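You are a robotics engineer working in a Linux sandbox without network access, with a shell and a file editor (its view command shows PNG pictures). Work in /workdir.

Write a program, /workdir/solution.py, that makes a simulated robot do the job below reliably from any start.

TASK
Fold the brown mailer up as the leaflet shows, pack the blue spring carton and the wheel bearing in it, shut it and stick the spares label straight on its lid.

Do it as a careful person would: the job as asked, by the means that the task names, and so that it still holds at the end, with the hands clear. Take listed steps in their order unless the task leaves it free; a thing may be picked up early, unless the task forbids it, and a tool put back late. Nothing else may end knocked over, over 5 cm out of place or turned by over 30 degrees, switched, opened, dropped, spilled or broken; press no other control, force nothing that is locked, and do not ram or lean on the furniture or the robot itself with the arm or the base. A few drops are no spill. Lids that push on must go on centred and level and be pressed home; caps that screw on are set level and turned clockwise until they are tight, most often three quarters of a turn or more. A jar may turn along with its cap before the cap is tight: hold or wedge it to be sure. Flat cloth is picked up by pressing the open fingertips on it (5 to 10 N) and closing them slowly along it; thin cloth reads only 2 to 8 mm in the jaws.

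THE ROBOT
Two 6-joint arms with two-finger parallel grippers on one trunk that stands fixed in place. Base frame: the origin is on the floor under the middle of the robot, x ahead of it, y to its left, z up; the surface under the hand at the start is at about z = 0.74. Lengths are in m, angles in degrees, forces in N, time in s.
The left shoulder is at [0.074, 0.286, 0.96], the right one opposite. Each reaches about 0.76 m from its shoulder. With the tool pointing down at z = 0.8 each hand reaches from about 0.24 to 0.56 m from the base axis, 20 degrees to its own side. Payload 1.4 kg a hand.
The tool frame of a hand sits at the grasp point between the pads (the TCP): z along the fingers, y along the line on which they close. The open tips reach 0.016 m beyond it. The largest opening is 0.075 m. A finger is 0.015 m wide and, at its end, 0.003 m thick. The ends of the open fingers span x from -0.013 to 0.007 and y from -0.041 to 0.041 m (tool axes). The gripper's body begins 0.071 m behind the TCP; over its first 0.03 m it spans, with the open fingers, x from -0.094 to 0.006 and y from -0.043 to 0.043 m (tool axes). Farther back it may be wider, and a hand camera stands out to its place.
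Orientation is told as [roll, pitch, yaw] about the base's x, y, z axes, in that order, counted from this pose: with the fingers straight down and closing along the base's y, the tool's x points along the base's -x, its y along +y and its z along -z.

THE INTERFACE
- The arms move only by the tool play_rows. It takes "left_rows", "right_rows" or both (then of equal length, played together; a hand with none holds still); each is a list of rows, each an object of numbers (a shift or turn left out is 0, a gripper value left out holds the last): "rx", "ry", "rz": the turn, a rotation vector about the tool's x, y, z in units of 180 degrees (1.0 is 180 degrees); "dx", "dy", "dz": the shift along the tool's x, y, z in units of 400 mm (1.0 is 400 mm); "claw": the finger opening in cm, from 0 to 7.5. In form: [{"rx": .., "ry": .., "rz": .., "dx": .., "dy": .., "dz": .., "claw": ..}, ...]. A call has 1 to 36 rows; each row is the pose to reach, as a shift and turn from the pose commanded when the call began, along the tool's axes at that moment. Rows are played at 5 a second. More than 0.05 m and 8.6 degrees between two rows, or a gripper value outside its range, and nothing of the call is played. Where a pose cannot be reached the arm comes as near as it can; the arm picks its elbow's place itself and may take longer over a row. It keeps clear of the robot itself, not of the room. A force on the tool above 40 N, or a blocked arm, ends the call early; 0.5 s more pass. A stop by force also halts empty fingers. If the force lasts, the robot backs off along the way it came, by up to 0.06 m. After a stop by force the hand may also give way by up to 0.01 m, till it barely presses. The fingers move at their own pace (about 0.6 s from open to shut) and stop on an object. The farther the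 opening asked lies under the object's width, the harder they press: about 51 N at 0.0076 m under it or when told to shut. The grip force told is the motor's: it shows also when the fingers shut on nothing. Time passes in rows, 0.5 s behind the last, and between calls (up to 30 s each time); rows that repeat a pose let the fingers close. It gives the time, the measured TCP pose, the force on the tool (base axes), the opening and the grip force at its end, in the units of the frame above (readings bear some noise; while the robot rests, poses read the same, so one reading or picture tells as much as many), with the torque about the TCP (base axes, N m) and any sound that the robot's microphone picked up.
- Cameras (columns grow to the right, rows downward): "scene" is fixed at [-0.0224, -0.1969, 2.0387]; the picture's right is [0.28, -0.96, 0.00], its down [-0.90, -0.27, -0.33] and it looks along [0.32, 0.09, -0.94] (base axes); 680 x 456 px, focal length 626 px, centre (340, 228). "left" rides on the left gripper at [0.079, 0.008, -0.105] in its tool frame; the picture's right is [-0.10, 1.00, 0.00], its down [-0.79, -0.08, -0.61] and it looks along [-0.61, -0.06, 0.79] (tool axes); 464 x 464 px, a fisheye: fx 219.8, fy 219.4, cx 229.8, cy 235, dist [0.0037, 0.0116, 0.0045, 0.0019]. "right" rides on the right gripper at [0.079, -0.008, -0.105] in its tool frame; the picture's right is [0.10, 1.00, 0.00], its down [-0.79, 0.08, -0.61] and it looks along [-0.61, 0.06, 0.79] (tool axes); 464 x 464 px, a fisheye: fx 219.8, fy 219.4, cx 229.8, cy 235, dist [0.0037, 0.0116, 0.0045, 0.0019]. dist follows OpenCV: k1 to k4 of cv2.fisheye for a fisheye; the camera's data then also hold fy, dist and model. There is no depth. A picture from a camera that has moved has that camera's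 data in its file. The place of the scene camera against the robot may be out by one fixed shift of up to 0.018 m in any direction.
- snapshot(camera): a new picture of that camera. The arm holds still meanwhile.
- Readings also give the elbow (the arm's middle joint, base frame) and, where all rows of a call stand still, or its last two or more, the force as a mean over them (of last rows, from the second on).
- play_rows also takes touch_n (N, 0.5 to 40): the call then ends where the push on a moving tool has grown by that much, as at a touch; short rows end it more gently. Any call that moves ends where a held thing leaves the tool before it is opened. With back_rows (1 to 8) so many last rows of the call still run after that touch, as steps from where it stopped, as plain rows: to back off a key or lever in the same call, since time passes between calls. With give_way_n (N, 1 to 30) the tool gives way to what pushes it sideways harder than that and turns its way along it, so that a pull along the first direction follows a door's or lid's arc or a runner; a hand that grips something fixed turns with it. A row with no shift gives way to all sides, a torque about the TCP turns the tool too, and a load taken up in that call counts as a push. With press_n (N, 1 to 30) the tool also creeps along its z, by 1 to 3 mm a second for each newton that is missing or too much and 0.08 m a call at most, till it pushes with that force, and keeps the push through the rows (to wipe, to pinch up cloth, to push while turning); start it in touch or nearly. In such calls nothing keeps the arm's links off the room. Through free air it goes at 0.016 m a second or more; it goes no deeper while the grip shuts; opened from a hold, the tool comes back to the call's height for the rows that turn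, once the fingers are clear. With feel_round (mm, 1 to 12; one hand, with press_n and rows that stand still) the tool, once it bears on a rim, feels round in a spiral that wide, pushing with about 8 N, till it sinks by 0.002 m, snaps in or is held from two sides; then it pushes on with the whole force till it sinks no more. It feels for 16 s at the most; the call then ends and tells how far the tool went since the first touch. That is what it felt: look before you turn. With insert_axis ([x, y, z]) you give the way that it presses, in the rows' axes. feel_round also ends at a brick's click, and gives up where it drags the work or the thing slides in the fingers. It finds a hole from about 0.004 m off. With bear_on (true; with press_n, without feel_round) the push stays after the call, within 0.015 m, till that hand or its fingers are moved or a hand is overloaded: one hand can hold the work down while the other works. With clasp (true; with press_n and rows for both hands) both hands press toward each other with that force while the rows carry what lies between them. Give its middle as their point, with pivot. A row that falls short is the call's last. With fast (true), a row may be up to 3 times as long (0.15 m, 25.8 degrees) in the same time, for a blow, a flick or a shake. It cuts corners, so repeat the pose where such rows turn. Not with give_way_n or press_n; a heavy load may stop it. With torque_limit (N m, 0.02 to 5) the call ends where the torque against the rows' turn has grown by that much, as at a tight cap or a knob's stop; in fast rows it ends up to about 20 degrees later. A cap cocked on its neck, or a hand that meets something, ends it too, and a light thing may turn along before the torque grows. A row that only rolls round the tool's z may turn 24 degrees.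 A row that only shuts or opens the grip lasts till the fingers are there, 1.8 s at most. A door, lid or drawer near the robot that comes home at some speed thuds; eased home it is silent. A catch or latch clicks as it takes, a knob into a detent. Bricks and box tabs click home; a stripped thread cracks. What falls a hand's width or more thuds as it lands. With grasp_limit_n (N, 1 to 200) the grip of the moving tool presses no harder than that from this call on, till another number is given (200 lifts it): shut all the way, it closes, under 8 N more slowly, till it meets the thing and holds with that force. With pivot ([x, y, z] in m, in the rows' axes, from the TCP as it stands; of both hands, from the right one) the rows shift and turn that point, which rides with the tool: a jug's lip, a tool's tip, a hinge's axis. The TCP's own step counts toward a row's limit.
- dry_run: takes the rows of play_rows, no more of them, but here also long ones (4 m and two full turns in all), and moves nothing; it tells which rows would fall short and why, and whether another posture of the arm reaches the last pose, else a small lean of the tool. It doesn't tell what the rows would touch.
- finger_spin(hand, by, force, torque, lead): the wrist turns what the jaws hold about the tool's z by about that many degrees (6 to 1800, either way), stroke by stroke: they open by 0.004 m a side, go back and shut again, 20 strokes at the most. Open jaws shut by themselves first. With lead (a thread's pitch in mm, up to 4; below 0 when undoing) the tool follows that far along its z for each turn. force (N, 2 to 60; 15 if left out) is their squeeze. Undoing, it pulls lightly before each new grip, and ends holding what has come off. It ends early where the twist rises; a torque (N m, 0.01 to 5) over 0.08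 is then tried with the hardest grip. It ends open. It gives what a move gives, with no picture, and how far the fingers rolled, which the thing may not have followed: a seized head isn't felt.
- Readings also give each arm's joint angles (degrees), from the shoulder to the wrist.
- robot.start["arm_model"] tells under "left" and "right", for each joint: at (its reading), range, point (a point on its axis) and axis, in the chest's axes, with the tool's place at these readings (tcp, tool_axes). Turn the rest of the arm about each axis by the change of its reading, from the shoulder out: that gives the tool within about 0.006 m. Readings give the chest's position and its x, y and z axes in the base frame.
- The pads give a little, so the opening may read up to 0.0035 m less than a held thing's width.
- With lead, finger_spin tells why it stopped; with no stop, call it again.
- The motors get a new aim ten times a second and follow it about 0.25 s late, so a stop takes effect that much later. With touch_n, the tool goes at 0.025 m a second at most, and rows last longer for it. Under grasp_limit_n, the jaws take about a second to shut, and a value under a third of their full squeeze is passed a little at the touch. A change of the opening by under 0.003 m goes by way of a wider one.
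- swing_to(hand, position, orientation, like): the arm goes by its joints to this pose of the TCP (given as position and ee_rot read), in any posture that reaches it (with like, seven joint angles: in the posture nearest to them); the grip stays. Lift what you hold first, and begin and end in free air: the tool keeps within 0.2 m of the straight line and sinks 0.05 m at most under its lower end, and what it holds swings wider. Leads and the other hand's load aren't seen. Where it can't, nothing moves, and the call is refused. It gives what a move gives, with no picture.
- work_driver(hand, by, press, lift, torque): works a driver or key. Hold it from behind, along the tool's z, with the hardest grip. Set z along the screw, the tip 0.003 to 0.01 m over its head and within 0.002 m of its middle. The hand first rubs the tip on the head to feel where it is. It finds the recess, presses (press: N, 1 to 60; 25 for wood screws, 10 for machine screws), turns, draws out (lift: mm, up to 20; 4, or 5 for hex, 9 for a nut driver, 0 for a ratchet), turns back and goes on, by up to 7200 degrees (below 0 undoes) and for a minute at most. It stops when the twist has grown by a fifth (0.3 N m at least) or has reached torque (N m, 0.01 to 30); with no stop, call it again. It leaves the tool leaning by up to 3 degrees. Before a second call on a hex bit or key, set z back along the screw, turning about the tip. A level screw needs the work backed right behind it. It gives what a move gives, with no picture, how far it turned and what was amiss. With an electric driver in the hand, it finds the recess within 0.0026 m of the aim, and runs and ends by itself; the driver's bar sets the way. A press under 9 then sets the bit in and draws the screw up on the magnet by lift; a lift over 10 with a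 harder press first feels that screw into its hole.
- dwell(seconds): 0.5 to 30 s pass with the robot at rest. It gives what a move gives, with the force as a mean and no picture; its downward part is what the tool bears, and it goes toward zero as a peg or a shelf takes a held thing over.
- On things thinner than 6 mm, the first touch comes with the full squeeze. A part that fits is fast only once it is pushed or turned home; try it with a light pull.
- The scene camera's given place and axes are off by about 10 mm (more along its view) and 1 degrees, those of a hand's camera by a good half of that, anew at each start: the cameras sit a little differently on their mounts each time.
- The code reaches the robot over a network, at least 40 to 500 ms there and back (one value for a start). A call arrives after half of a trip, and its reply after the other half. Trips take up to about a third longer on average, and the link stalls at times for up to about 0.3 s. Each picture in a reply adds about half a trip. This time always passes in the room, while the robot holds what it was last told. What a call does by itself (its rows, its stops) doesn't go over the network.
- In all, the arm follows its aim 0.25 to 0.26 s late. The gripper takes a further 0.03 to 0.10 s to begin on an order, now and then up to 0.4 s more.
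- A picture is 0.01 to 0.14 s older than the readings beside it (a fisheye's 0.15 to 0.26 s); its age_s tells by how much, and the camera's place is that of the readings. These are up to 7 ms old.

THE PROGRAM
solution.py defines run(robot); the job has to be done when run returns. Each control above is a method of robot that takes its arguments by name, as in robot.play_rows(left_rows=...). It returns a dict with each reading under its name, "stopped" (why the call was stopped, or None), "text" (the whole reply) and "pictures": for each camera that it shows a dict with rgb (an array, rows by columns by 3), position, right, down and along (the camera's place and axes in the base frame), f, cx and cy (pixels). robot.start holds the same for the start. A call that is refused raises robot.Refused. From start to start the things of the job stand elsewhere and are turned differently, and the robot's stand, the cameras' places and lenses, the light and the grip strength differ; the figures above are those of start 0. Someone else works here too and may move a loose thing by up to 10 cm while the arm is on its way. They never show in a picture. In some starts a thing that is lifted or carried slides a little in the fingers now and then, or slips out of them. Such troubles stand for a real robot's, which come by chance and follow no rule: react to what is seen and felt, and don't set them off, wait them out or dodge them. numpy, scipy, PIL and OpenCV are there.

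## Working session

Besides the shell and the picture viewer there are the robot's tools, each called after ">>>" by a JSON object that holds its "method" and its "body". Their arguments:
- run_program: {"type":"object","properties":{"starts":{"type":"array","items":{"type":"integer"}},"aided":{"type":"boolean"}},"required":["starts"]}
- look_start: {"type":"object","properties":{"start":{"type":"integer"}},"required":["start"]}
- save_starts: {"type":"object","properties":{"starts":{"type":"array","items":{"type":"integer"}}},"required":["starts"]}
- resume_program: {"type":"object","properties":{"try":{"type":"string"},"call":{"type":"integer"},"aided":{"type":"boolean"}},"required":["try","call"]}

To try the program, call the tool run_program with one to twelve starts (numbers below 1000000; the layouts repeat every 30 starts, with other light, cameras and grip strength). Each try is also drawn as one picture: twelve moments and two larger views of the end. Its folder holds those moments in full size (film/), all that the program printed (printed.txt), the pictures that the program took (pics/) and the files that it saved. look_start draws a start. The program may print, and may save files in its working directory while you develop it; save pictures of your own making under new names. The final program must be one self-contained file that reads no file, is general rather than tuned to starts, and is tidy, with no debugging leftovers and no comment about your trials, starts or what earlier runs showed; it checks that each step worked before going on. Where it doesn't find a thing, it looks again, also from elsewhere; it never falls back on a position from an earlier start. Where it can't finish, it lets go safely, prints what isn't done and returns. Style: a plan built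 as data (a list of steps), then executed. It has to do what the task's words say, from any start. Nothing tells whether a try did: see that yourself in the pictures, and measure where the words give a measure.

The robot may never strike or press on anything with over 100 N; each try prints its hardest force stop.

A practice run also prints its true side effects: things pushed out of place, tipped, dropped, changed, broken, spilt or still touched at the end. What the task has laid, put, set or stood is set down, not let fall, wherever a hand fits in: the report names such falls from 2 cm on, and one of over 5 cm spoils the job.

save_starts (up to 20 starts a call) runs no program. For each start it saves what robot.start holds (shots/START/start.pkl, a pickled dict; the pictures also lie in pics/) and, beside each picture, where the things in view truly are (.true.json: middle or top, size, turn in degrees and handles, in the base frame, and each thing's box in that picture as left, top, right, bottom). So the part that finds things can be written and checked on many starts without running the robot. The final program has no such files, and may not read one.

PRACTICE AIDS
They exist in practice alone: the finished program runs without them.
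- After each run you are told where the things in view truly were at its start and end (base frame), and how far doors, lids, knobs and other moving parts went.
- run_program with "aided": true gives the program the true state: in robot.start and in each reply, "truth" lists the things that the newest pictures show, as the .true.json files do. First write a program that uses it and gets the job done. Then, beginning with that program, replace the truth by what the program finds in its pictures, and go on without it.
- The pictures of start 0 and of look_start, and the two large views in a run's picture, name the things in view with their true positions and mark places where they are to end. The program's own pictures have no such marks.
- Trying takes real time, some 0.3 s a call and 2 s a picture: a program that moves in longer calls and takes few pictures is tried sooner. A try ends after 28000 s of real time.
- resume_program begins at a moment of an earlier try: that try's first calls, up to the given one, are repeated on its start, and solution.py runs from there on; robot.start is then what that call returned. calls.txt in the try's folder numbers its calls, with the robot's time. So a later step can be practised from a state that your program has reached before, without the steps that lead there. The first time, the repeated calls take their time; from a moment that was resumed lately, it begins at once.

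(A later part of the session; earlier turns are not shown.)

```bash
cd /workdir && ls && wc -l src/*.py && cat mk.sh && cp -r src old/src_073 && cat src/close.py
```

```text
__pycache__
e1.py
e10.py
e2.py
e3.py
e4.py
e5.py
e6.py
e7.py
e8.py
e9.py
env.py
fake.py
fr.py
geo.py
hist.py
lg.py
mk.sh
mont.py
notes.txt
off.py
old
ov.py
pics
pics.py
rs.py
runs
shots
sm.sh
solution.py
src
start0
sub.py
t_a.py
t_b.py
t_c.py
t_c0.py
t_cal.py
t_cal2.py
t_d.py
t_ekf.py
t_hand.py
t_kp.py
t_lay.py
t_rect.py
t_tip.py
t_ws.py
v
    65 src/clear.py
   367 src/close.py
   236 src/core.py
    64 src/exp.py
    91 src/find.py
    54 src/flat0.py
   290 src/job.py
   162 src/lab.py
   112 src/mailer.py
     4 src/main.py
   336 src/moves.py
   203 src/moves0.py
   321 src/opening.py
    93 src/plan.py
   177 src/push.py
     1 src/res.py
   248 src/rig.py
    50 src/rig0.py
   166 src/sight.py
   293 src/spots.py
    46 src/tips.py
   165 src/world.py
    51 src/x0.py
    28 src/x1.py
    15 src/x10.py
    40 src/x11.py
    63 src/x12.py
    70 src/x13.py
    64 src/x14.py
    51 src/x15.py
    21 src/x16.py
    33 src/x17.py
    28 src/x2.py
    54 src/x3.py
    74 src/x4.py
    41 src/x5.py
    63 src/x6.py
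    23 src/x7.py
    24 src/x8.py
    30 src/x9.py
    39 src/y1.py
     3 src/y2.py
     6 src/y3.py
     6 src/y4.py
    11 src/z1.py
     5 src/z2.py
    17 src/z3.py
    17 src/z4.py
    10 src/z5.py
    11 src/z6.py
     7 src/z7.py
     6 src/z8.py
  4455 total
MODS="core tips mailer world sight find clear rig spots push moves opening job close plan lab"
cd /workdir; for m in $MODS "$@"; do cat src/$m.py; done > solution.py; python -m py_compile solution.py


# ---------------------------------------------- packing, shutting and labelling

PACKING_PLACES = [(x, y, yaw) for y in (0.03, 0.01, 0.055) for x in (0.425, 0.41, 0.44) for yaw in (-87, -83, -91)]
SHUTTING, PROPPING = Stance("right", "back wall", -1, -38, 0), Stance("left", "back wall", -1, 39, -10)
WING_BEND, OVER_WALL = 170.0, 92.0
DABS = ((-8, 24), (0, 2), (0, -17), (0, -36), (-20, -36), (20, -36), (20, 36), (-20, 36))
LABEL_LEANS = ((54, 52), (46, 52), (46, 44), (54, 44), (54, 36), (36, 52), (36, 44), (36, 36))
DAB_YAWS = {"left": (-20, -45, 10), "right": (195, 220, 165)}
SHUT = {"back wall": 90, "lid": 90, "tuck flap": 88, "left lid wing": 90, "right lid wing": 90}

SHOVES = [Shove(*way) for way in product(SIDES[::-1], (16, 8), (90, 270), (-1, 1), (315, 270, 225))]

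LabelWay = namedtuple("LabelWay", "stance take lay yaw")


def lid_hold(side, lag):
    """The tuck flap taken from one side, which leaves the other side's wing free."""
    return Stance(side, "tuck flap", SIGN[side], 56, 52, lag)


def packed_pose(box, name, yaw, across):
    """Where an item lies in the mailer, when the hand that has it in this grip points toward the lid."""
    return box @ frame(turn(UP, 90 - yaw), (across, 0.005, CARD + ITEMS[name][2] / 2))


class Job(Tray):
    """Filling the mailer, shutting it and sticking the label on."""

    def closing_margin(self, box, least):
        """The room for all that follows the side walls, with the mailer at this place."""
        def wing(side):
            stance = lid_hold(other(side), 33 if side == "left" else settled(FLAP_BEND))
            spots = [holding(box, stance, 6), handle(box, stance, back=55, claw=56)]
            spots = spots + self.flap_path(box, stance)[-1:] if side == "left" else assuming(spots, {"left lid wing": UPRIGHT})
            return self.worst(least, lambda: self.margin(stance.side, spots, None, least), lambda: self.wing_way(box, side, stance, least)[1])

        wings = {f"{side} lid wing": UPRIGHT for side in SIDES}
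        shutting = assuming([straddling(box, SHUTTING, *state) for state in ((86, 2, 52, 56, 100, 18), (89, 27, 80, 56, 100), (90, 38, 88), (90, 70, 110))]
                            + [on_lid(box, SHUTTING, 90, 90, 66, 0, 8)], wings)
        propping = assuming([backing(box, PROPPING, 22, 45), backing(box, PROPPING, 14, 0, 8)], shutting[1].folds)
        packing = [Spot(packed_pose(box, name, 0, PACKED[name]) @ grip_on(name, 0, PACK_PITCH), claw=0.047, box=box) for name in ITEMS]
        return self.worst(least, lambda: self.fits([box]), lambda: (self.on_table(box[:3, 3]) - 0.06, "table's edge"),
                          lambda: min(self.reach("left", spot)[0] for spot in packing),
                          lambda: self.margin("right", [holding(box, HOLDS["left"], 6), *shutting], None, least),
                          lambda: self.margin("left", propping, self.balls_at("right", shutting[1]), least),
                          lambda: wing("left"), lambda: wing("right"), lambda: self.label_way(box, least)[1])

    def present_for_packing(self):
        with self.without(*ITEMS):
            goal = need(self.choose([placed(*p) for p in PACKING_PLACES], self.closing_margin, 0.008, -0.008),
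                        "there is no room to shut the mailer")
        self.hold(HOLDS["left"])
        self.shift_box(goal)
        self.let_go()
        self.park("right")
        self.places["packing"] = goal

    def is_packed(self, name):
        """Whether an item lies on the mailer's floor, clear of where the wings and the tuck flap go."""
        outline = carry(inverse(self.world.box()) @ self.things[name].pose, LOOKS[name].parts[0][0])
        return (np.abs(outline[:, :2] - (0, 0.004)) < (0.069, 0.054)).all()

    def pack(self, name):
        def goal(height=0.0, aside=0.0, ahead=0.0):
            return packed_pose(self.world.box() @ frame(None, np.array([aside, ahead, height]) / 1000), name, grip[0], across)

        def clearance(across):
            middle = packed_pose(box, name, 0, across)[None, :3, 3]
            return min([0.036] + [self.things[item].distance(middle)[0] for item in inside])

        box, inside = self.world.box(), [item for item in ITEMS if item != name and self.is_packed(item)]
        across = max((PACKED[name], -PACKED[name], 0.04, -0.04), key=clearance)
        with self.without(*inside):
            grip = self.grip_for(name, (PACK_PITCH,), lambda yaw: [packed_pose(box, name, yaw, across)])
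        if grip is None:
            self.move_aside(name)
            return
        outside = (np.abs(carry(inverse(box), self.things[name].pose[:3, 3])[:2]) > (0.09, 0.056)).any()
        self.park("right")
        self.take(name, grip_on(name, *grip))
        if outside:
            self.bring(goal(CARRY_HEIGHT, -160 - 1000 * across, -35))
            self.move("left", [Spot(goal(OVER_WALL, aside, -42) @ self.load.grip) for aside in (-160 - 1000 * across, 0)], rest=2)
            self.check_load()
            self.find_mailer("left")
            if np.greater(apart(box, self.world.box()), (0.028, 15)).any():
                raise Fail("the mailer has moved")
            self.move("left", [Spot(goal(*way) @ self.load.grip) for way in ((OVER_WALL - 8, 0, -20), (68, 0, -6))], 0.015, rest=0)
        self.set_down(goal())
        self.move("left", [self.shifted("left", 25), Spot(goal(85, 0, -40) @ grip_on(name, *grip))], 0.015)
        self.things[name] = Block(name, goal())
        if not self.see(name, self.look("left")):
            self.search(name)

    def inspect_contents(self):
        """See from above that both items lie in the mailer; from then on they go with it."""
        self.park("left")
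        shot = self.look("scene")
        for name in ITEMS:
            self.see(name, shot)
            if not self.is_packed(name):
                raise Fail(f"the {name} isn't in the mailer")
        self.finished.update(ITEMS)
        self.things = {name: thing for name, thing in self.things.items() if name not in ITEMS}

    def wing_way(self, box, side, stance, least=-1.0):
        def judge(stick, least):
            return self.margin(side, self.sweep_path(box, f"{side} lid wing", stick, WING_BEND), mate, least)

        mate = self.balls_at(stance.side, holding(box, stance))
        return self.choose(STICKS["lid wing"], judge, 0.017, least), self.chosen

    def fold_wing(self, side):
        self.hold(lid_hold(other(side), self.world.fold("tuck flap")))
        self.sweep(side, f"{side} lid wing", self.wing_way(self.world.box(), side, self.holder)[0], WING_BEND, 2.6, 20)

    def flap_path(self, box, stance):
        return [handle(box, stance, UPRIGHT, (0, -6), lag, np.interp(lag, (40, FLAP_BEND), (0, -14))) for lag in steps(stance.lag, FLAP_BEND, 8)]

    def bend_flap(self):
        """Bend the tuck flap over, so that it stays about half way."""
        self.hold(lid_hold("right", self.world.fold("tuck flap")))
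        self.park("left")
        self.move("right", self.flap_path(self.held_box, self.holder), 0.015, rest=4)
        self.check_hold()
        self.holder = self.holder._replace(lag=settled(FLAP_BEND))
        self.move("right", [handle(self.held_box, self.holder, UPRIGHT, (0, -6), lid=8)], 0.015)
        self.let_go()
        self.inspect("right", "tuck flap")

    def lid_state(self):
        return [self.world.fold(name) for name in LID_PANELS]

    def touched_flap(self):
        """Where the right hand's front fingertip lies on the tuck flap: how far from its crease, and at which angle."""
        corner, along = lid_corner(*self.lid_state()[:2])
        _, y, z = 1000 * carry(inverse(self.world.box()) @ self.tool("right"), (0.004, self.gap("right") / 2, TIP))
        touch = (y - 56.5 + 1j * z - corner) / along
        return abs(touch), np.angle(touch, True) + 5

    def guide(self, lead, *states):
        """Take the lid and its tuck flap through these states with the right hand, and see where they have got to."""
        lead = self.trace("right", [straddling(self.world.box(), SHUTTING, *state, rest=self.lid_rest) for state in states], lead)
        self.expect({"back wall": states[-1][0]}, 2)
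        self.expect({"lid": states[-1][1] - 2}, 5)
        self.expect({"tuck flap": self.touched_flap()[1]}, 6)
        self.world.loosen_box(0.004, 1.5)
        shot = self.look("right", touching=True)
        self.expect({"tuck flap": self.touched_flap()[1]}, 3)
        self.fit(shot, True)
        if shot.fit.share < 0.6 or (self.touched_flap()[0] < 22 and not self.stands("tuck flap", 90)):
            self.give_up_lid("the tuck flap doesn't follow the finger")
        return lead

    def give_up_lid(self, trouble):
        """Leave the lid and its flap to spring back."""
        self.expect({"lid": max(settled(self.world.fold("lid") + 8), self.lid_rest), "tuck flap": 52}, 8)
        raise Fail(trouble)

    def shut(self):
        """Lower the lid with one fingertip on it and one on its tuck flap, curling the flap in behind the front wall."""
        self.let_go()
        self.park("left")
        self.find_mailer()
        ajar = self.stands("lid", 25)
        if ajar:
            self.prop_back()
        self.arrive("right", lambda: straddling(self.world.box(), SHUTTING, *self.lid_state(), 56, 100, 18))
        _, self.lid_rest, flap = state = self.lid_state()
        lead = self.trace("right", [straddling(self.world.box(), SHUTTING, *state, 56, 100, off, self.lid_rest) for off in (10, 6)])
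        lids = np.clip(self.lid_rest * np.array([1.4, 1.62, 1.7, 1.68, 1.52]), (7, 14, 27, 38, 46), (58, 62, 63, 62, 57))
        lead = self.guide(lead, (*state, 56, 100, 2), *((89, lid, max(bent, flap), 56, 100) for lid, bent in zip(lids, (62, 72, 80))))
        if not ajar:
            self.prop_back()
        lead, lid = self.guide(lead, (90, lids[3], 88)), lids[4]
        lead, flap = self.guide(lead, (90, lid, 97)), 110
        for _ in range(12):
            lead = self.guide(lead, (90, lid - 1, flap), (90, lid + 1, flap))
            curled = self.stands("tuck flap", 106)
            if curled and self.stands("lid", 68):
                return self.press_lid(lead)
            flap = min(flap + 4 * (not self.stands("tuck flap", 109)) - 5 * self.stands("tuck flap", 120), 124)
            lid = min(lid + (8 if lid < 60 else 5), 76) if curled else min(lid, 52)
        self.give_up_lid("the tuck flap doesn't curl in")

    def prop_back(self):
        """Stand the left hand behind the mailer, so that it can't slide away."""
        self.arrive("left", lambda: backing(self.world.box(), PROPPING, 22, 45))
        box = self.world.box()
        self.move("left", [backing(box, PROPPING, 12, 14)], 0.012, rest=0)
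        lead = self.trace("left", [backing(box, PROPPING, 0, 11)] * 3)
        self.trace("left", [backing(box, PROPPING, 0, 0, 8)], lead * (0.5, 0.5, 0))

    def press_lid(self, lead):
        """Let the tuck flap go and press the lid home with the back fingertip."""
        box = self.world.box()
        ways = ((72, 110, 50), (76, 100, 58), (82, 92, 64), (88, 90, 66))
        self.trace("right", [on_lid(box, SHUTTING, *way, 0, 3.5) for way in ways], lead * UP)
        self.move("right", [on_lid(box, SHUTTING, 90, 90, 66, 0, 8)], 0.006, 3, 4)
        self.move("right", [on_lid(box, SHUTTING, 90, 90, 66), on_lid(box, SHUTTING, 90, 95, 66, 75)], 0.012, rest=2)
        self.move("left", [backing(box, PROPPING), backing(box, PROPPING, 12, 12), backing(box, PROPPING, 22, 70)], 0.015)
        self.expect({"back wall": 90, "lid": 90, "tuck flap": 88}, 3)
        self.world.loosen_box(0.005, 1.5)
        self.inspect("right", "lid")
        for side in SIDES:
            self.park(side)
        if self.inspect("scene", "lid").fit.share < 0.82:
            self.give_up_lid("the mailer doesn't look shut")

    def label_way(self, box, least=0.002):
        """How one hand can both take the label and lay it on the mailer, and how the other one dabs it."""
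        def on_box(spots):
            for spot in spots:
                spot.box = box
            return assuming(spots, SHUT)

        @cache
        def taking(stance, lean):
            return (1.0, "") if self.label else self.margin(stance.side, Tab(self.things["feeder"].pose, stance).taking(lean), None, least)

        @cache
        def laying(stance, lean):
            return self.margin(stance.side, on_box(Tab(goal, stance).laying(lean)), None, least)

        def judge(way, least):
            side = way.stance.side
            dabs = on_box([dabbing(goal, way.yaw, *DABS[0], height, 5 * (height == 0)) for height in (0, 25)])
            lying = on_box(Tab(goal, way.stance).laying(way.lay))[2:]
            return self.worst(least, lambda: taking(way.stance, way.take), lambda: laying(way.stance, way.lay),
                              lambda: self.margin(other(side), dabs, self.balls_at(side, lying[0]), least),
                              lambda: self.margin(side, lying[1:], self.balls_at(other(side), dabs[0]), least))

        goal = box @ frame(None, LABEL_PLACE)
        stances = [self.label] if self.label else self.stances("label", (0, 15, -15, 30, -30, 45, -45, 60, -60), sides=SIDES[::-1])
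        ways = [LabelWay(stance, *leans, yaw) for leans in LABEL_LEANS for stance in stances for yaw in DAB_YAWS[other(stance.side)]]
        return self.choose(ways, judge, 0.008, least), self.chosen

    def label_room(self, least):
        """The room for carrying the label to where the mailer is, or is going to be, shut."""
        boxes = [self.places["packing"]] if "packing" in self.places else [placed(*p) for p in PACKING_PLACES[:2]]
        return max(self.label_way(box, least)[1] for box in boxes)

    def label_within_reach(self):
        return self.has_label() or self.label_room(-0.004)[0] > -0.004

    def turn_feeder(self):
        """Turn the feeder a little by a push beside one corner, so that a hand fits in front of it."""
        def judge(shove, least):
            goal = shoved(feeder, shove)
            if np.greater(apart(Block("feeder", goal).body, origin), (0.038, 22)).any():
                return -1.0, "too far"
            room = self.margin(shove.side, [shoving(feeder, shove, 14, 85), shoving(feeder, shove, push=5)], None, least)
            with self.without("feeder"):
                self.things["feeder"] = Block("feeder", goal)
                return self.worst(least, lambda: room, lambda: self.margin(shove.side, [shoving(goal, shove, push=15)], None, least),
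                                  lambda: self.label_room(least))

        feeder, origin = self.things["feeder"].pose, self.places.setdefault("feeder", self.things["feeder"].body)
        shove = need(self.choose(SHOVES, judge, 0.006, -0.002), "no hand can get at the label")
        side = shove.side
        self.let_go()
        self.park(other(side))
        self.arrive(side, lambda: shoving(self.things["feeder"].pose, shove, 14, 85), "feeder")
        feeder, push = self.things["feeder"].pose, 8.0
        self.move(side, [shoving(feeder, shove, 14)], 0.012)
        for share in (0, 0.3, 0.5, 0.7, 0.85, 1, 1, 1):
            spot = shoving(shoved(feeder, shove, share), shove, push=push)
            self.move(side, [spot], 0.006, 3, 2)
            push = np.clip(push + 300 * (spot.pose[:3, 3] - self.tool(side)[:3, 3]) @ unit(spot.force), 1, 25)
        self.move(side, [shoving(shoved(feeder, shove), shove, 14, height) for height in (0, 85)], 0.012)
        self.park(side)
        self.search("feeder")

    def label_goal(self):
        return self.world.box() @ frame(None, LABEL_PLACE)

    def has_label(self):
        return self.label is not None or "label" in self.finished

    def take_label(self):
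        """Pinch the label's free end and pull it off the feeder."""
        def spots():
            return Tab(self.things["feeder"].pose, way.stance).taking(way.take)

        way = need(self.label_way(self.world.box(), -0.008)[0], "no hand can carry the label to the lid")
        side = way.stance.side
        self.park(other(side))
        self.arrive(side, lambda: spots()[0], "feeder")
        self.move(side, spots()[1:2], 0.015, rest=2)
        shot = self.look(side)
        if shot.pose[2, 3] > self.things["feeder"].pose[2, 3] + 0.05:
            self.see("feeder", shot)
        self.trace(side, spots()[3:4], self.trace(side, spots()[1:3]))
        self.move(side, spots()[4:5], rest=5, grasp_limit_n=200)
        self.move(side, spots()[5:], 0.008)
        self.label = way.stance
        self.go(side, Tab(self.label_goal(), way.stance).laying(way.lay)[0])
        shot = self.look("scene")
        if sample(shot.evidence("dark"), shot.project(carry(self.things["feeder"].pose, disc(0.02, 0)))[None]).mean() < -0.4:
            self.label = None

    def dab(self, side, yaw, place, stay=False):
        """Press the shut fingers on a point of the lid, given from the middle of the label's place."""
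        def spot(height, press=0.0):
            return dabbing(self.label_goal(), yaw, *place, height, press)

        if apart(self.tool(side), spot(0).pose)[0] > 0.1:
            self.arrive(side, lambda: spot(35))
        self.move(side, [spot(14)], 0.012, rest=0)
        self.move(side, [spot(0), spot(0, 5)], 0.005, rest=2)
        if not stay:
            self.move(side, [spot(0), spot(14)], 0.012, rest=0)

    def lay_label(self):
        """Lay the label on the lid and pin it with the other hand; while it lies askew, peel it off and lay it anew."""
        def spots():
            return Tab(self.label_goal() @ correction, way.stance).laying(way.lay)

        way, correction = need(self.label_way(self.world.box(), -0.015)[0], "no hand can lay the label on the lid"), frame()
        side, mate = way.stance.side, other(way.stance.side)
        for attempt in range(3):
            self.arrive(side, lambda: spots()[0])
            way_down = spots()
            self.trace(side, way_down[2:3], self.trace(side, way_down[1:2] * 3))
            found = locate(self.look("scene"), LOOKS["label's far half"], self.label_goal(), 0.025)
            if attempt == 2 or found.agreement < 0.7 or self.is_straight(found.pose):
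                break
            correction = inverse(found.pose) @ self.label_goal() @ correction
            self.dab(mate, way.yaw, (SIGN[mate] * 45, 24), stay=True)
            self.move(side, way_down[1::-1], 0.006)
            self.move(mate, [self.shifted(mate, 30)], 0.012)
            self.park(mate)
            self.world.loosen_box(0.003, 1.5)
        self.dab(mate, way.yaw, DABS[0], stay=True)
        self.insist(side, way_down[3:4], rest=4)
        self.label = None
        self.finished.add("label")
        self.insist(side, way_down[4:], 0.006, rest=0)
        self.move(mate, [self.shifted(mate, 20)], 0.012, rest=0)
        self.park(side)
        self.world.loosen_box(0.003, 1.5)

    def is_straight(self, label):
        off = inverse(self.label_goal()) @ label
        return np.less(np.abs((*off[:2, 3], heading(off))), (0.011, 0.007, 4.5)).all()

    def press_label(self):
        """Dab the whole label down, from its middle outward."""
        def judge(way, least):
            return self.margin(way[0], [dabbing(self.label_goal(), way[1], *place, 0, 5) for place in DABS], None, least)

        self.look("scene")
        sides = sorted(SIDES, key=lambda side: apart(self.tool(side), self.label_goal())[0])
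        side, yaw = self.choose([(side, yaw) for side in sides for yaw in DAB_YAWS[side]], judge, 0.012, -1)
        self.park(other(side))
        for place in DABS[1:]:
            self.dab(side, yaw, place)
        self.move(side, [self.shifted(side, 30)])
        self.park(side)
        self.finished.add("pressing")

    def inspect_label(self):
        found = locate(self.look("scene"), LOOKS["label"], self.label_goal(), 0.03)
        if found.agreement > 0.7 and self.is_straight(found.pose):
            self.finished.add("inspection")
```

```bash
cd /workdir && cat src/sight.py && cat src/find.py && cat src/plan.py && cat src/main.py
```

```text
# ------------------------------------------------- following the mailer's edges

CHROMA = 3.0


class Shot(View):
    """A picture, with what the edge search needs of it."""

    def __init__(self, data, camera, world):
        super().__init__(data)
        self.camera, self.given = camera, self.pose
        if camera in SIDES:
            self.joints = world.chains[camera].solve(self.given @ inverse(world.mounts[camera]))
        self.smooth = cv2.GaussianBlur(self.rgb.astype("f4"), (0, 0), 0.7)
        self.light, self.blue = self.smooth.mean(-1), self.smooth[..., 2].copy()
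        self.hidden = np.zeros(self.light.shape, "f4")
        self.white = self.redness = self.paleness = self.card = None

    def balance(self, white):
        """Take this colour for the table's. Card is redder than that even in shadow, and paleness rises at its edge."""
        red, green, _ = np.moveaxis((self.smooth + 4) / (white + 4), -1, 0).astype("f4")
        self.white, self.redness = white, np.log(red / green)
        self.paleness = self.blue + CHROMA * float(white.mean()) * (green - red)
        self.card = self.evidence("card")

    def table_colour(self):
        """The colour of the bare table, if the picture shows much of it."""
        x, y = np.meshgrid(np.arange(0.34, 0.62, 0.01), np.arange(-0.5, 0.5, 0.01))
        pixels = self.project(np.stack([x, y, 0 * x + TABLE], -1))
        colours = sample(self.smooth, pixels)[self.inside(pixels) & (sample(self.hidden, pixels) == 0)]
        if len(colours) > 500:
            low, high = np.percentile(colours[:, 2], (72, 92))
            return np.median(colours[(colours[:, 2] >= low) & (colours[:, 2] <= high)], 0)
        return np.full(3, 255.0)

    def rise(self, points, step):
        """How much paler the picture is a step beyond these points than a step before them; NaN where it can't tell."""
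        pixels = [self.project(points + way) for way in (-step, step)]
        before, beyond = (np.where(self.inside(p) & (sample(self.hidden, p) == 0), sample(self.blue, p) + 5, np.nan) for p in pixels)
        return np.log(beyond / before)

    def hide(self, centres, radii):
        """Rule out what these balls cover."""
        local = carry(inverse(self.pose), centres)
        room = np.square(local).sum(1) - np.square(radii)
        ahead = room > np.square(radii)
        height, width = self.light.shape
        rays = self.rays(np.stack(np.meshgrid(np.arange(0.5, width, 2), np.arange(0.5, height, 2)), -1))
        covered = (rays @ local[ahead].T > np.sqrt(room[ahead])).any(-1)
        self.hidden = np.maximum(self.hidden, cv2.resize(covered.astype("f4"), (width, height)))

    def evidence(self, colour):
        """For each pixel, whether it has this colour (1) or not (-1); 0 where it can't tell."""
        red, green, blue = np.moveaxis(np.log((self.smooth + 4) / (self.white + 4)), -1, 0)
        light = self.light / self.white.mean()
        lit = np.clip((light - 0.15) / 0.1, 0, 1)
        redness, warmth = red - green, red - blue
        if colour == "card":
            value = np.minimum.reduce([(redness - 0.09) / 0.03, (0.4 - redness) / 0.05, (0.62 - green + blue) / 0.1])
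        elif colour == "pale":
            value = (0.07 - redness) / 0.04
        elif colour == "dark":
            value, lit = (0.48 - light) / 0.14, 1
        else:
            value = grey_closing((-warmth - 0.3) / 0.15, 9) if colour == "blue" else (redness - 0.33) / 0.1
            lit = np.clip((light - 0.08) / 0.08, 0, 1)
        return (np.clip(value, -1, 1) * lit * (1 - self.hidden)).astype("f4")

    def inside(self, pixels, margin=6):
        height, width = self.light.shape
        ok = (pixels > margin).all(-1) & (pixels < np.array([width, height]) - margin).all(-1)
        return ok & (np.linalg.norm(pixels - self.centre, axis=-1) < 228 if self.dist is not None else True)


class Edges:
    """The edges of the mailer that a picture should show, for one guess of the state."""

    def __init__(self, world, shot, x):
        panels, camera = world.panels(x), world.camera(shot, x)
        eye, owners = camera[:3, 3], panels[BLANK.owner]
        axes = owners[:, :3, :3]
        local_eye = np.einsum("nji,nj->ni", axes, eye - owners[:, :3, 3])
        cut_seen = ((local_eye - BLANK.points) * BLANK.normals).sum(1) > 0
        level = np.where((local_eye[:, 2] > CARD / 2) != cut_seen, CARD, 0.0)
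        points = np.einsum("nij,nj->ni", axes, BLANK.points + level[:, None] * UP) + owners[:, :3, 3]
        ways = np.einsum("nij,nj->ni", axes, np.cross(UP, BLANK.normals))
        into = np.einsum("nij,nj->ni", axes, -0.002 * BLANK.normals + (CARD / 2 - level[:, None]) * UP)
        to_camera = inverse(camera)
        pixels = shot.pixels(carry(to_camera, points))
        slopes = np.stack([(shot.pixels(carry(to_camera, points + 1e-5 * e)) - pixels) / 1e-5 for e in np.eye(3)], -1)
        along = np.einsum("nij,nj->ni", slopes, ways)
        across = np.c_[along[:, 1], -along[:, 0]] / (np.linalg.norm(along, axis=1, keepdims=True) + 1e-9)
        across *= -np.sign((across * np.einsum("nij,nj->ni", slopes, into)).sum(1))[:, None]

        def behind(offset):
            return BLANK.hits(panels, eye, shot.rays(pixels + offset * across) @ camera[:3, :3].T)[0]

        own, near, far = behind(-1.2), behind(1.5), behind(5.0)
        keep = shot.inside(pixels) & (carry(to_camera, points)[:, 2] > 0) & (np.linalg.norm(along, axis=1) > 120)
        keep &= (own == BLANK.owner) & (near < 0) & (far < 0) & (sample(shot.hidden, pixels[None])[0] == 0)
        self.owner, self.pixels, self.across = BLANK.owner[keep], pixels[keep], across[keep]
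        pull = np.einsum("ni,nij->nj", across, slopes)[keep]
        self.wrench = np.c_[pull, np.cross(points[keep], pull)]

    def jacobian(self, twists):
        return np.einsum("ni,nij->nj", self.wrench, twists[self.owner])

    def search(self, shot, reach):
        """How far across each edge the picture has it (pixels), and whether it was found."""
        ticks = np.arange(-np.ceil(reach.max()) - 3, np.ceil(reach.max()) + 3.01, 0.5)
        at = self.pixels[:, None] + self.across[:, None] * ticks[:, None]
        paleness, redness, light = (sample(layer, at) for layer in (shot.paleness, shot.redness, shot.light))
        ticks, step = ticks[6:-6], paleness[:, 8:-4] - paleness[:, 4:-8]
        inner, outer, contrast = redness[:, 1:-11], redness[:, 11:-1], light[:, 12:] / (light[:, :-12] + 1)
        score = step * (inner > 0.11) * (outer < np.minimum(inner - 0.07, 0.15)) * (contrast > 0.6) * (contrast < 5)
        score *= np.abs(ticks) <= reach[:, None]
        best = np.clip((score * np.exp(-0.5 * (ticks / reach[:, None]) ** 2)).argmax(1), 1, len(ticks) - 2)
        rows = np.arange(len(best))
        before, peak, after = (step[rows, best + k] for k in (-1, 0, 1))
        found = (score[rows, best] > 10) & (peak >= np.maximum(before, after) - 1)
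        return ticks[best] + 0.5 * np.clip(0.5 * (before - after) / (before - 2 * peak + after - 1e-6), -1, 1), found


def silhouette(shot, panels):
    """The pixels that the mailer covers."""
    local = carry(inverse(shot.pose), BLANK.rim(panels))
    pixels = np.round(np.clip(shot.pixels(local), -500, 1200) * 4).astype(np.int32)
    outline = np.zeros(shot.light.shape, "f4")
    for k in range(len(BLANK.names)):
        rim = pixels[(BLANK.owner == k) & (local[:, 2] > 0)]
        if len(rim) > 2:
            cv2.fillPoly(outline, [rim], 1, shift=2)
    return outline


Fit = namedtuple("Fit", "x cov count share surprise")


def follow_edges(world, shot, x=None, limit=30.0):
    """Fit the state to a picture, beginning at x and searching so many pixels at the most.

    The fit tells how many edge points agree, their share of those that agree or disagree, and how unlikely the change is.
    """
    x = world.x.copy() if x is None else x.copy()
    twists = world.twists(shot, x)
    for _ in range(7):
        edges = Edges(world, shot, x)
        if len(edges.owner) < 8:
            return Fit(world.x, world.cov, 0, 0.0, 0.0)
        jac = edges.jacobian(twists)
        doubt = np.sqrt(np.maximum(np.einsum("ni,ni->n", jac @ world.cov, jac), 0))
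        reach = np.clip(2.5 * doubt + 2, 2.5, limit)
        offsets, found = edges.search(shot, reach)
        target, change = offsets + jac @ (x - world.x), x - world.x
        for scale in (1.0, 0.5, 0.25, 0.15, 0.15):
            weights = found / (1 + ((target - jac @ change) / np.maximum(0.7, scale * reach)) ** 2) / 1.5 ** 2
            cov = world.posterior(jac, weights)
            change = cov @ (jac.T * weights) @ target
        x, limit = world.x + change, max(3.0, min(limit, reach.max()) * 0.6)
    agree = found & (np.abs(target - jac @ change) < 1.2)
    inner, outer = sample(shot.card, edges.pixels + edges.across * [[[-2.0]], [[4.0]]])
    disagree = ~agree & ((inner < -0.5) | (outer > 0.5))
    share = agree.sum() / (agree.sum() + disagree.sum() + 1)
    return Fit(x, cov, agree.sum(), share, change @ np.linalg.solve(world.cov, change))


# ------------------------------------------------------- finding things in a picture

ITEMS = {"carton": (0.085, 0.045, 0.019), "bearing": (0.047, 0.047, 0.017)}
LABEL = (0.06, 0.09, 0.0)
FEEDER, FEEDER_MIDDLE = (0.12, 0.118, 0.075), (0.0, 0.038, -0.0375)
LEAFLET_LEAN = 36.0

Looks = namedtuple("Looks", "colour parts height swing cell")
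Match = namedtuple("Match", "pose score agreement")


def corners(size, middle=(0, 0, 0)):
    return np.array(list(product((-0.5, 0.5), repeat=3))) * size + middle


def disc(radius, height):
    return np.array([(*np.multiply(radius, cos_sin(a)), height) for a in range(0, 360, 15)])


def printed(*points):
    """Points on the leaflet, given in mm to the left and up the sheet from the middle of its foot."""
    cos, sin = cos_sin(LEAFLET_LEAN)
    return np.array([(up * sin, left, up * cos) for left, up in points]) / 1000


# Each part is a convex patch with the colour (1), without it (-1) or unknown (0); around them the colour is absent.
LOOKS = {
    "carton": Looks("blue", [(corners(ITEMS["carton"]), 1)], 0.0095, 90, 0.0045),
    "bearing": Looks("red", [(disc(0.019, 0.0085), 1), (disc(0.012, 0.0085), -1)], 0.0085, 0, 0.002),
    "feeder": Looks("dark", [(corners((0.12, 0.11, 0.075), FEEDER_MIDDLE), 1), (corners(LABEL), -1)], 0.075, 180, 0.005),
    "label": Looks("pale", [(corners(LABEL), 1)], 0.0622, 30, 0.002),
    "label's far half": Looks("pale", [(corners(LABEL), 0), (corners((0.06, 0.045, 0), (0, 0.0225, 0)), 1)], 0.0622, 25, 0.002),
    "leaflet": Looks("card", [(printed((157, 40), (157, 55), (125, 78), (49, 52), (49, 37), (82, 7)), 1),
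                              (printed((-44, 7), (-44, 74), (-158, 74), (-158, 7)), 1),
                              (printed((-95, 16), (-95, 66), (-130, 66), (-130, 16)), -1)], 0.0, 15, 0.005),
}


def mailer_looks(world):
    panels = inverse(world.box()) @ world.panels()
    return Looks("card", [(carry(p, np.c_[o, 0 * o[:, 0]]), 1) for p, o in zip(panels, BLANK.outlines)], 0.0, 180, 0.009)


def match(shot, looks, pose, reach, spins, cell):
    """The best place of a thing within reach (m) of a pose, among these turns, in a picture laid flat at its height."""
    eye, middle = shot.pose[:3, 3], pose[:3, 3]

    def flattened(points):
        return (eye - middle + (points - eye) * (middle[2] - eye[2]) / np.minimum(points[:, 2:] - eye[2], -0.04))[:, :2] / cell

    poses = [pose @ frame(turn(UP, spin)) for spin in spins]
    patches = [[flattened(carry(p, points)) for points, _ in looks.parts] for p in poses]
    border = int(np.ceil(2 * looks.cell / cell))
    half = min(int(max(np.abs(patch).max() for group in patches for patch in group)) + border + 1, 220)
    far = np.ceil(np.broadcast_to(reach, 2) / cell).astype(int)
    x, y = np.meshgrid(*(np.arange(-half - n, half + n + 1) * cell for n in far))
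    local = carry(inverse(shot.pose), middle + np.stack([x, y, 0 * x], -1))
    pixels = shot.pixels(local)
    seen = sample(shot.evidence(looks.colour), pixels) * (shot.inside(pixels, 1) & (local[..., 2] > 0))
    best = Match(pose, -1.0, 0.0)
    for turned, group in zip(poses, patches):
        kernel, covered = np.zeros((2, 2 * half + 1, 2 * half + 1), "f4")
        for patch, (_, weight) in zip(group, looks.parts):
            hull = cv2.convexHull(np.round((patch + half) * 16).astype(np.int32))
            cv2.fillConvexPoly(kernel, hull, weight, shift=4)
            cv2.fillConvexPoly(covered, hull, 1, shift=4)
        kernel -= cv2.dilate(covered, cv2.getStructuringElement(cv2.MORPH_ELLIPSE, (2 * border + 1,) * 2)) - covered
        sides = [np.maximum(sign * kernel, 0) for sign in (1, -1)]
        kernel = (sides[0] / (sides[0].sum() + 1) - sides[1] / (sides[1].sum() + 1)) / 2
        scores = cv2.matchTemplate(seen, kernel, cv2.TM_CCORR)
        if scores.max() > best.score:
            rows, columns = np.nonzero(scores > scores.max() - 0.001)
            row, column = np.unravel_index(scores.argmax(), scores.shape)
            near = np.hypot(rows - row, columns - column) < 4
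            shift = (np.array([columns[near].mean(), rows[near].mean()]) - far) * cell
            known = np.abs(seen[row:row + len(kernel), column:column + len(kernel)] * kernel).sum()
            best = Match(frame(None, (*shift, 0)) @ turned, scores.max(), scores.max() / (known + 1e-6))
    return best


def locate(shot, looks, pose, reach, swing=None, rounds=3):
    """Search for a thing, from coarse to fine."""
    size = max(np.linalg.norm(points[:, :2], axis=1).max() for points, _ in looks.parts)
    swing, cell = looks.swing if swing is None else min(swing, looks.swing), looks.cell
    for _ in range(rounds):
        step = np.degrees(1.5 * cell / size)
        found = match(shot, looks, pose, reach, steps(-swing, swing, step), cell)
        pose, reach, swing, cell = found.pose, 3 * cell, min(swing, 1.2 * step), cell / 2.5
    return found


# -------------------------------------------------------------------- the plan

Step = namedtuple("Step", "words action check panels", defaults=[()])
TRIES = 4

ASIDE = [Step(f"get the {name} out of the way", (Job.put_aside, name), (Job.is_aside, name)) for name in ITEMS]
FEEDER_TURNED = Step("turn the feeder till a hand can take its label", (Job.turn_feeder,), (Job.label_within_reach,))
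PRESENT = Step("bring the mailer to where it can be shut", (Job.present_for_packing,), (Job.is_at, "packing"))


def folding(words, action, panel, angle, *others):
    """A step that is done once a panel stands at this angle at least."""
    return Step(words, action, (Job.stands, panel, angle), (panel, *others))


def side_stage(side):
    wall = f"{side} outer wall"
    return [Step(f"bring the {side} side within reach", (Job.present, side), (Job.is_at, side)),
            *(folding(f"fold the {side} {end} ear in", (Job.fold_ear, side, end), f"{side} {end} ear", 75) for end in ("front", "back")),
            folding(f"crease the {side} side", (Job.crease_side, side), wall, 12),
            Step(f"roll the {side} wall over the ears", (Job.roll_side, side), (Job.is_rolled, side), [wall]),
            Step(f"click the {side} wall's tabs home", (Job.latch_side, side), (Job.is_finished, side), [wall])]


# Each stage is a list of steps. After a mishap its steps are gone through again, and those whose check holds are skipped.
PLAN = [
    [Step("find the things", (Job.survey,), (Job.has_station,))],
    [*ASIDE,
     Step("push the blank within reach", (Job.push_blank,), (Job.within_reach,)),
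     Step("pick the tuck flap up", (Job.pick_up, "tuck flap", "left"), (Job.has_handle,), ["tuck flap"]),
     Step("draw the blank to where there is room", (Job.drag,), (Job.is_at_station,), ["tuck flap"]),
     folding("pick the front wall up", (Job.pick_up, "front wall", *SIDES), "front wall", RAISED),
     folding("stand the front wall up", (Job.raise_front,), "front wall", 80),
     folding("stand the back wall up", (Job.raise_back,), "back wall", 73, "lid", "tuck flap")],
    [*ASIDE, *side_stage("right")],
    side_stage("left"),
    [FEEDER_TURNED],
    [PRESENT,
     *(Step(f"pack the {name}", (Job.pack, name), (Job.is_packed, name)) for name in ITEMS),
     Step("see that both lie in the mailer", (Job.inspect_contents,), (Job.is_finished, "carton"))],
    [PRESENT,
     folding("fold the lid's left wing in", (Job.fold_wing, "left"), "left lid wing", 84),
     folding("bend the tuck flap", (Job.bend_flap,), "tuck flap", 42),
     folding("fold the lid's right wing in", (Job.fold_wing, "right"), "right lid wing", 84)],
    [folding("shut the lid", (Job.shut,), "lid", 84, "tuck flap")],
    [FEEDER_TURNED,
     Step("take the label", (Job.take_label,), (Job.has_label,)),
     Step("lay the label on the lid", (Job.lay_label,), (Job.is_finished, "label")),
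     Step("press the label down", (Job.press_label,), (Job.is_finished, "pressing")),
     Step("see that the label sits straight", (Job.inspect_label,), (Job.is_finished, "inspection"))],
]


def perform(job, step):
    """Do a step unless it is done; once more if it didn't take."""
    (action, *arguments), (check, *conditions) = step.action, step.check
    for _ in range(2):
        if check(job, *conditions):
            return
        print(step.words)
        action(job, *arguments)
    if not check(job, *conditions):
        raise Fail("it didn't take")


def complete(job, stage):
    """Work through a stage, beginning anew after a mishap; gives the steps that are left undone."""
    left, mishaps = stage, []
    while mishaps.count(left[0]) < TRIES and len(mishaps) < 3 * TRIES:
        try:
            if mishaps:
                job.recover(left[0].panels)
            for number, step in enumerate(stage):
                left = stage[number:]
                perform(job, step)
            return []
        except (Fail, job.robot.Refused) as trouble:
            print(f"Trouble while trying to {left[0].words}: {trouble}")
            mishaps.append(left[0])
    return left


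def execute(job, plan):
    for number, stage in enumerate(plan):
        left = complete(job, stage)
        if left:
            with suppress(Fail, job.robot.Refused):
                job.clear_hands()
            print("Not done:", "; ".join(step.words for step in chain(left, *plan[number + 1:])))
            return
    print("The mailer is packed, shut and labelled.")


def run(robot):
    execute(Job(robot), PLAN)
```

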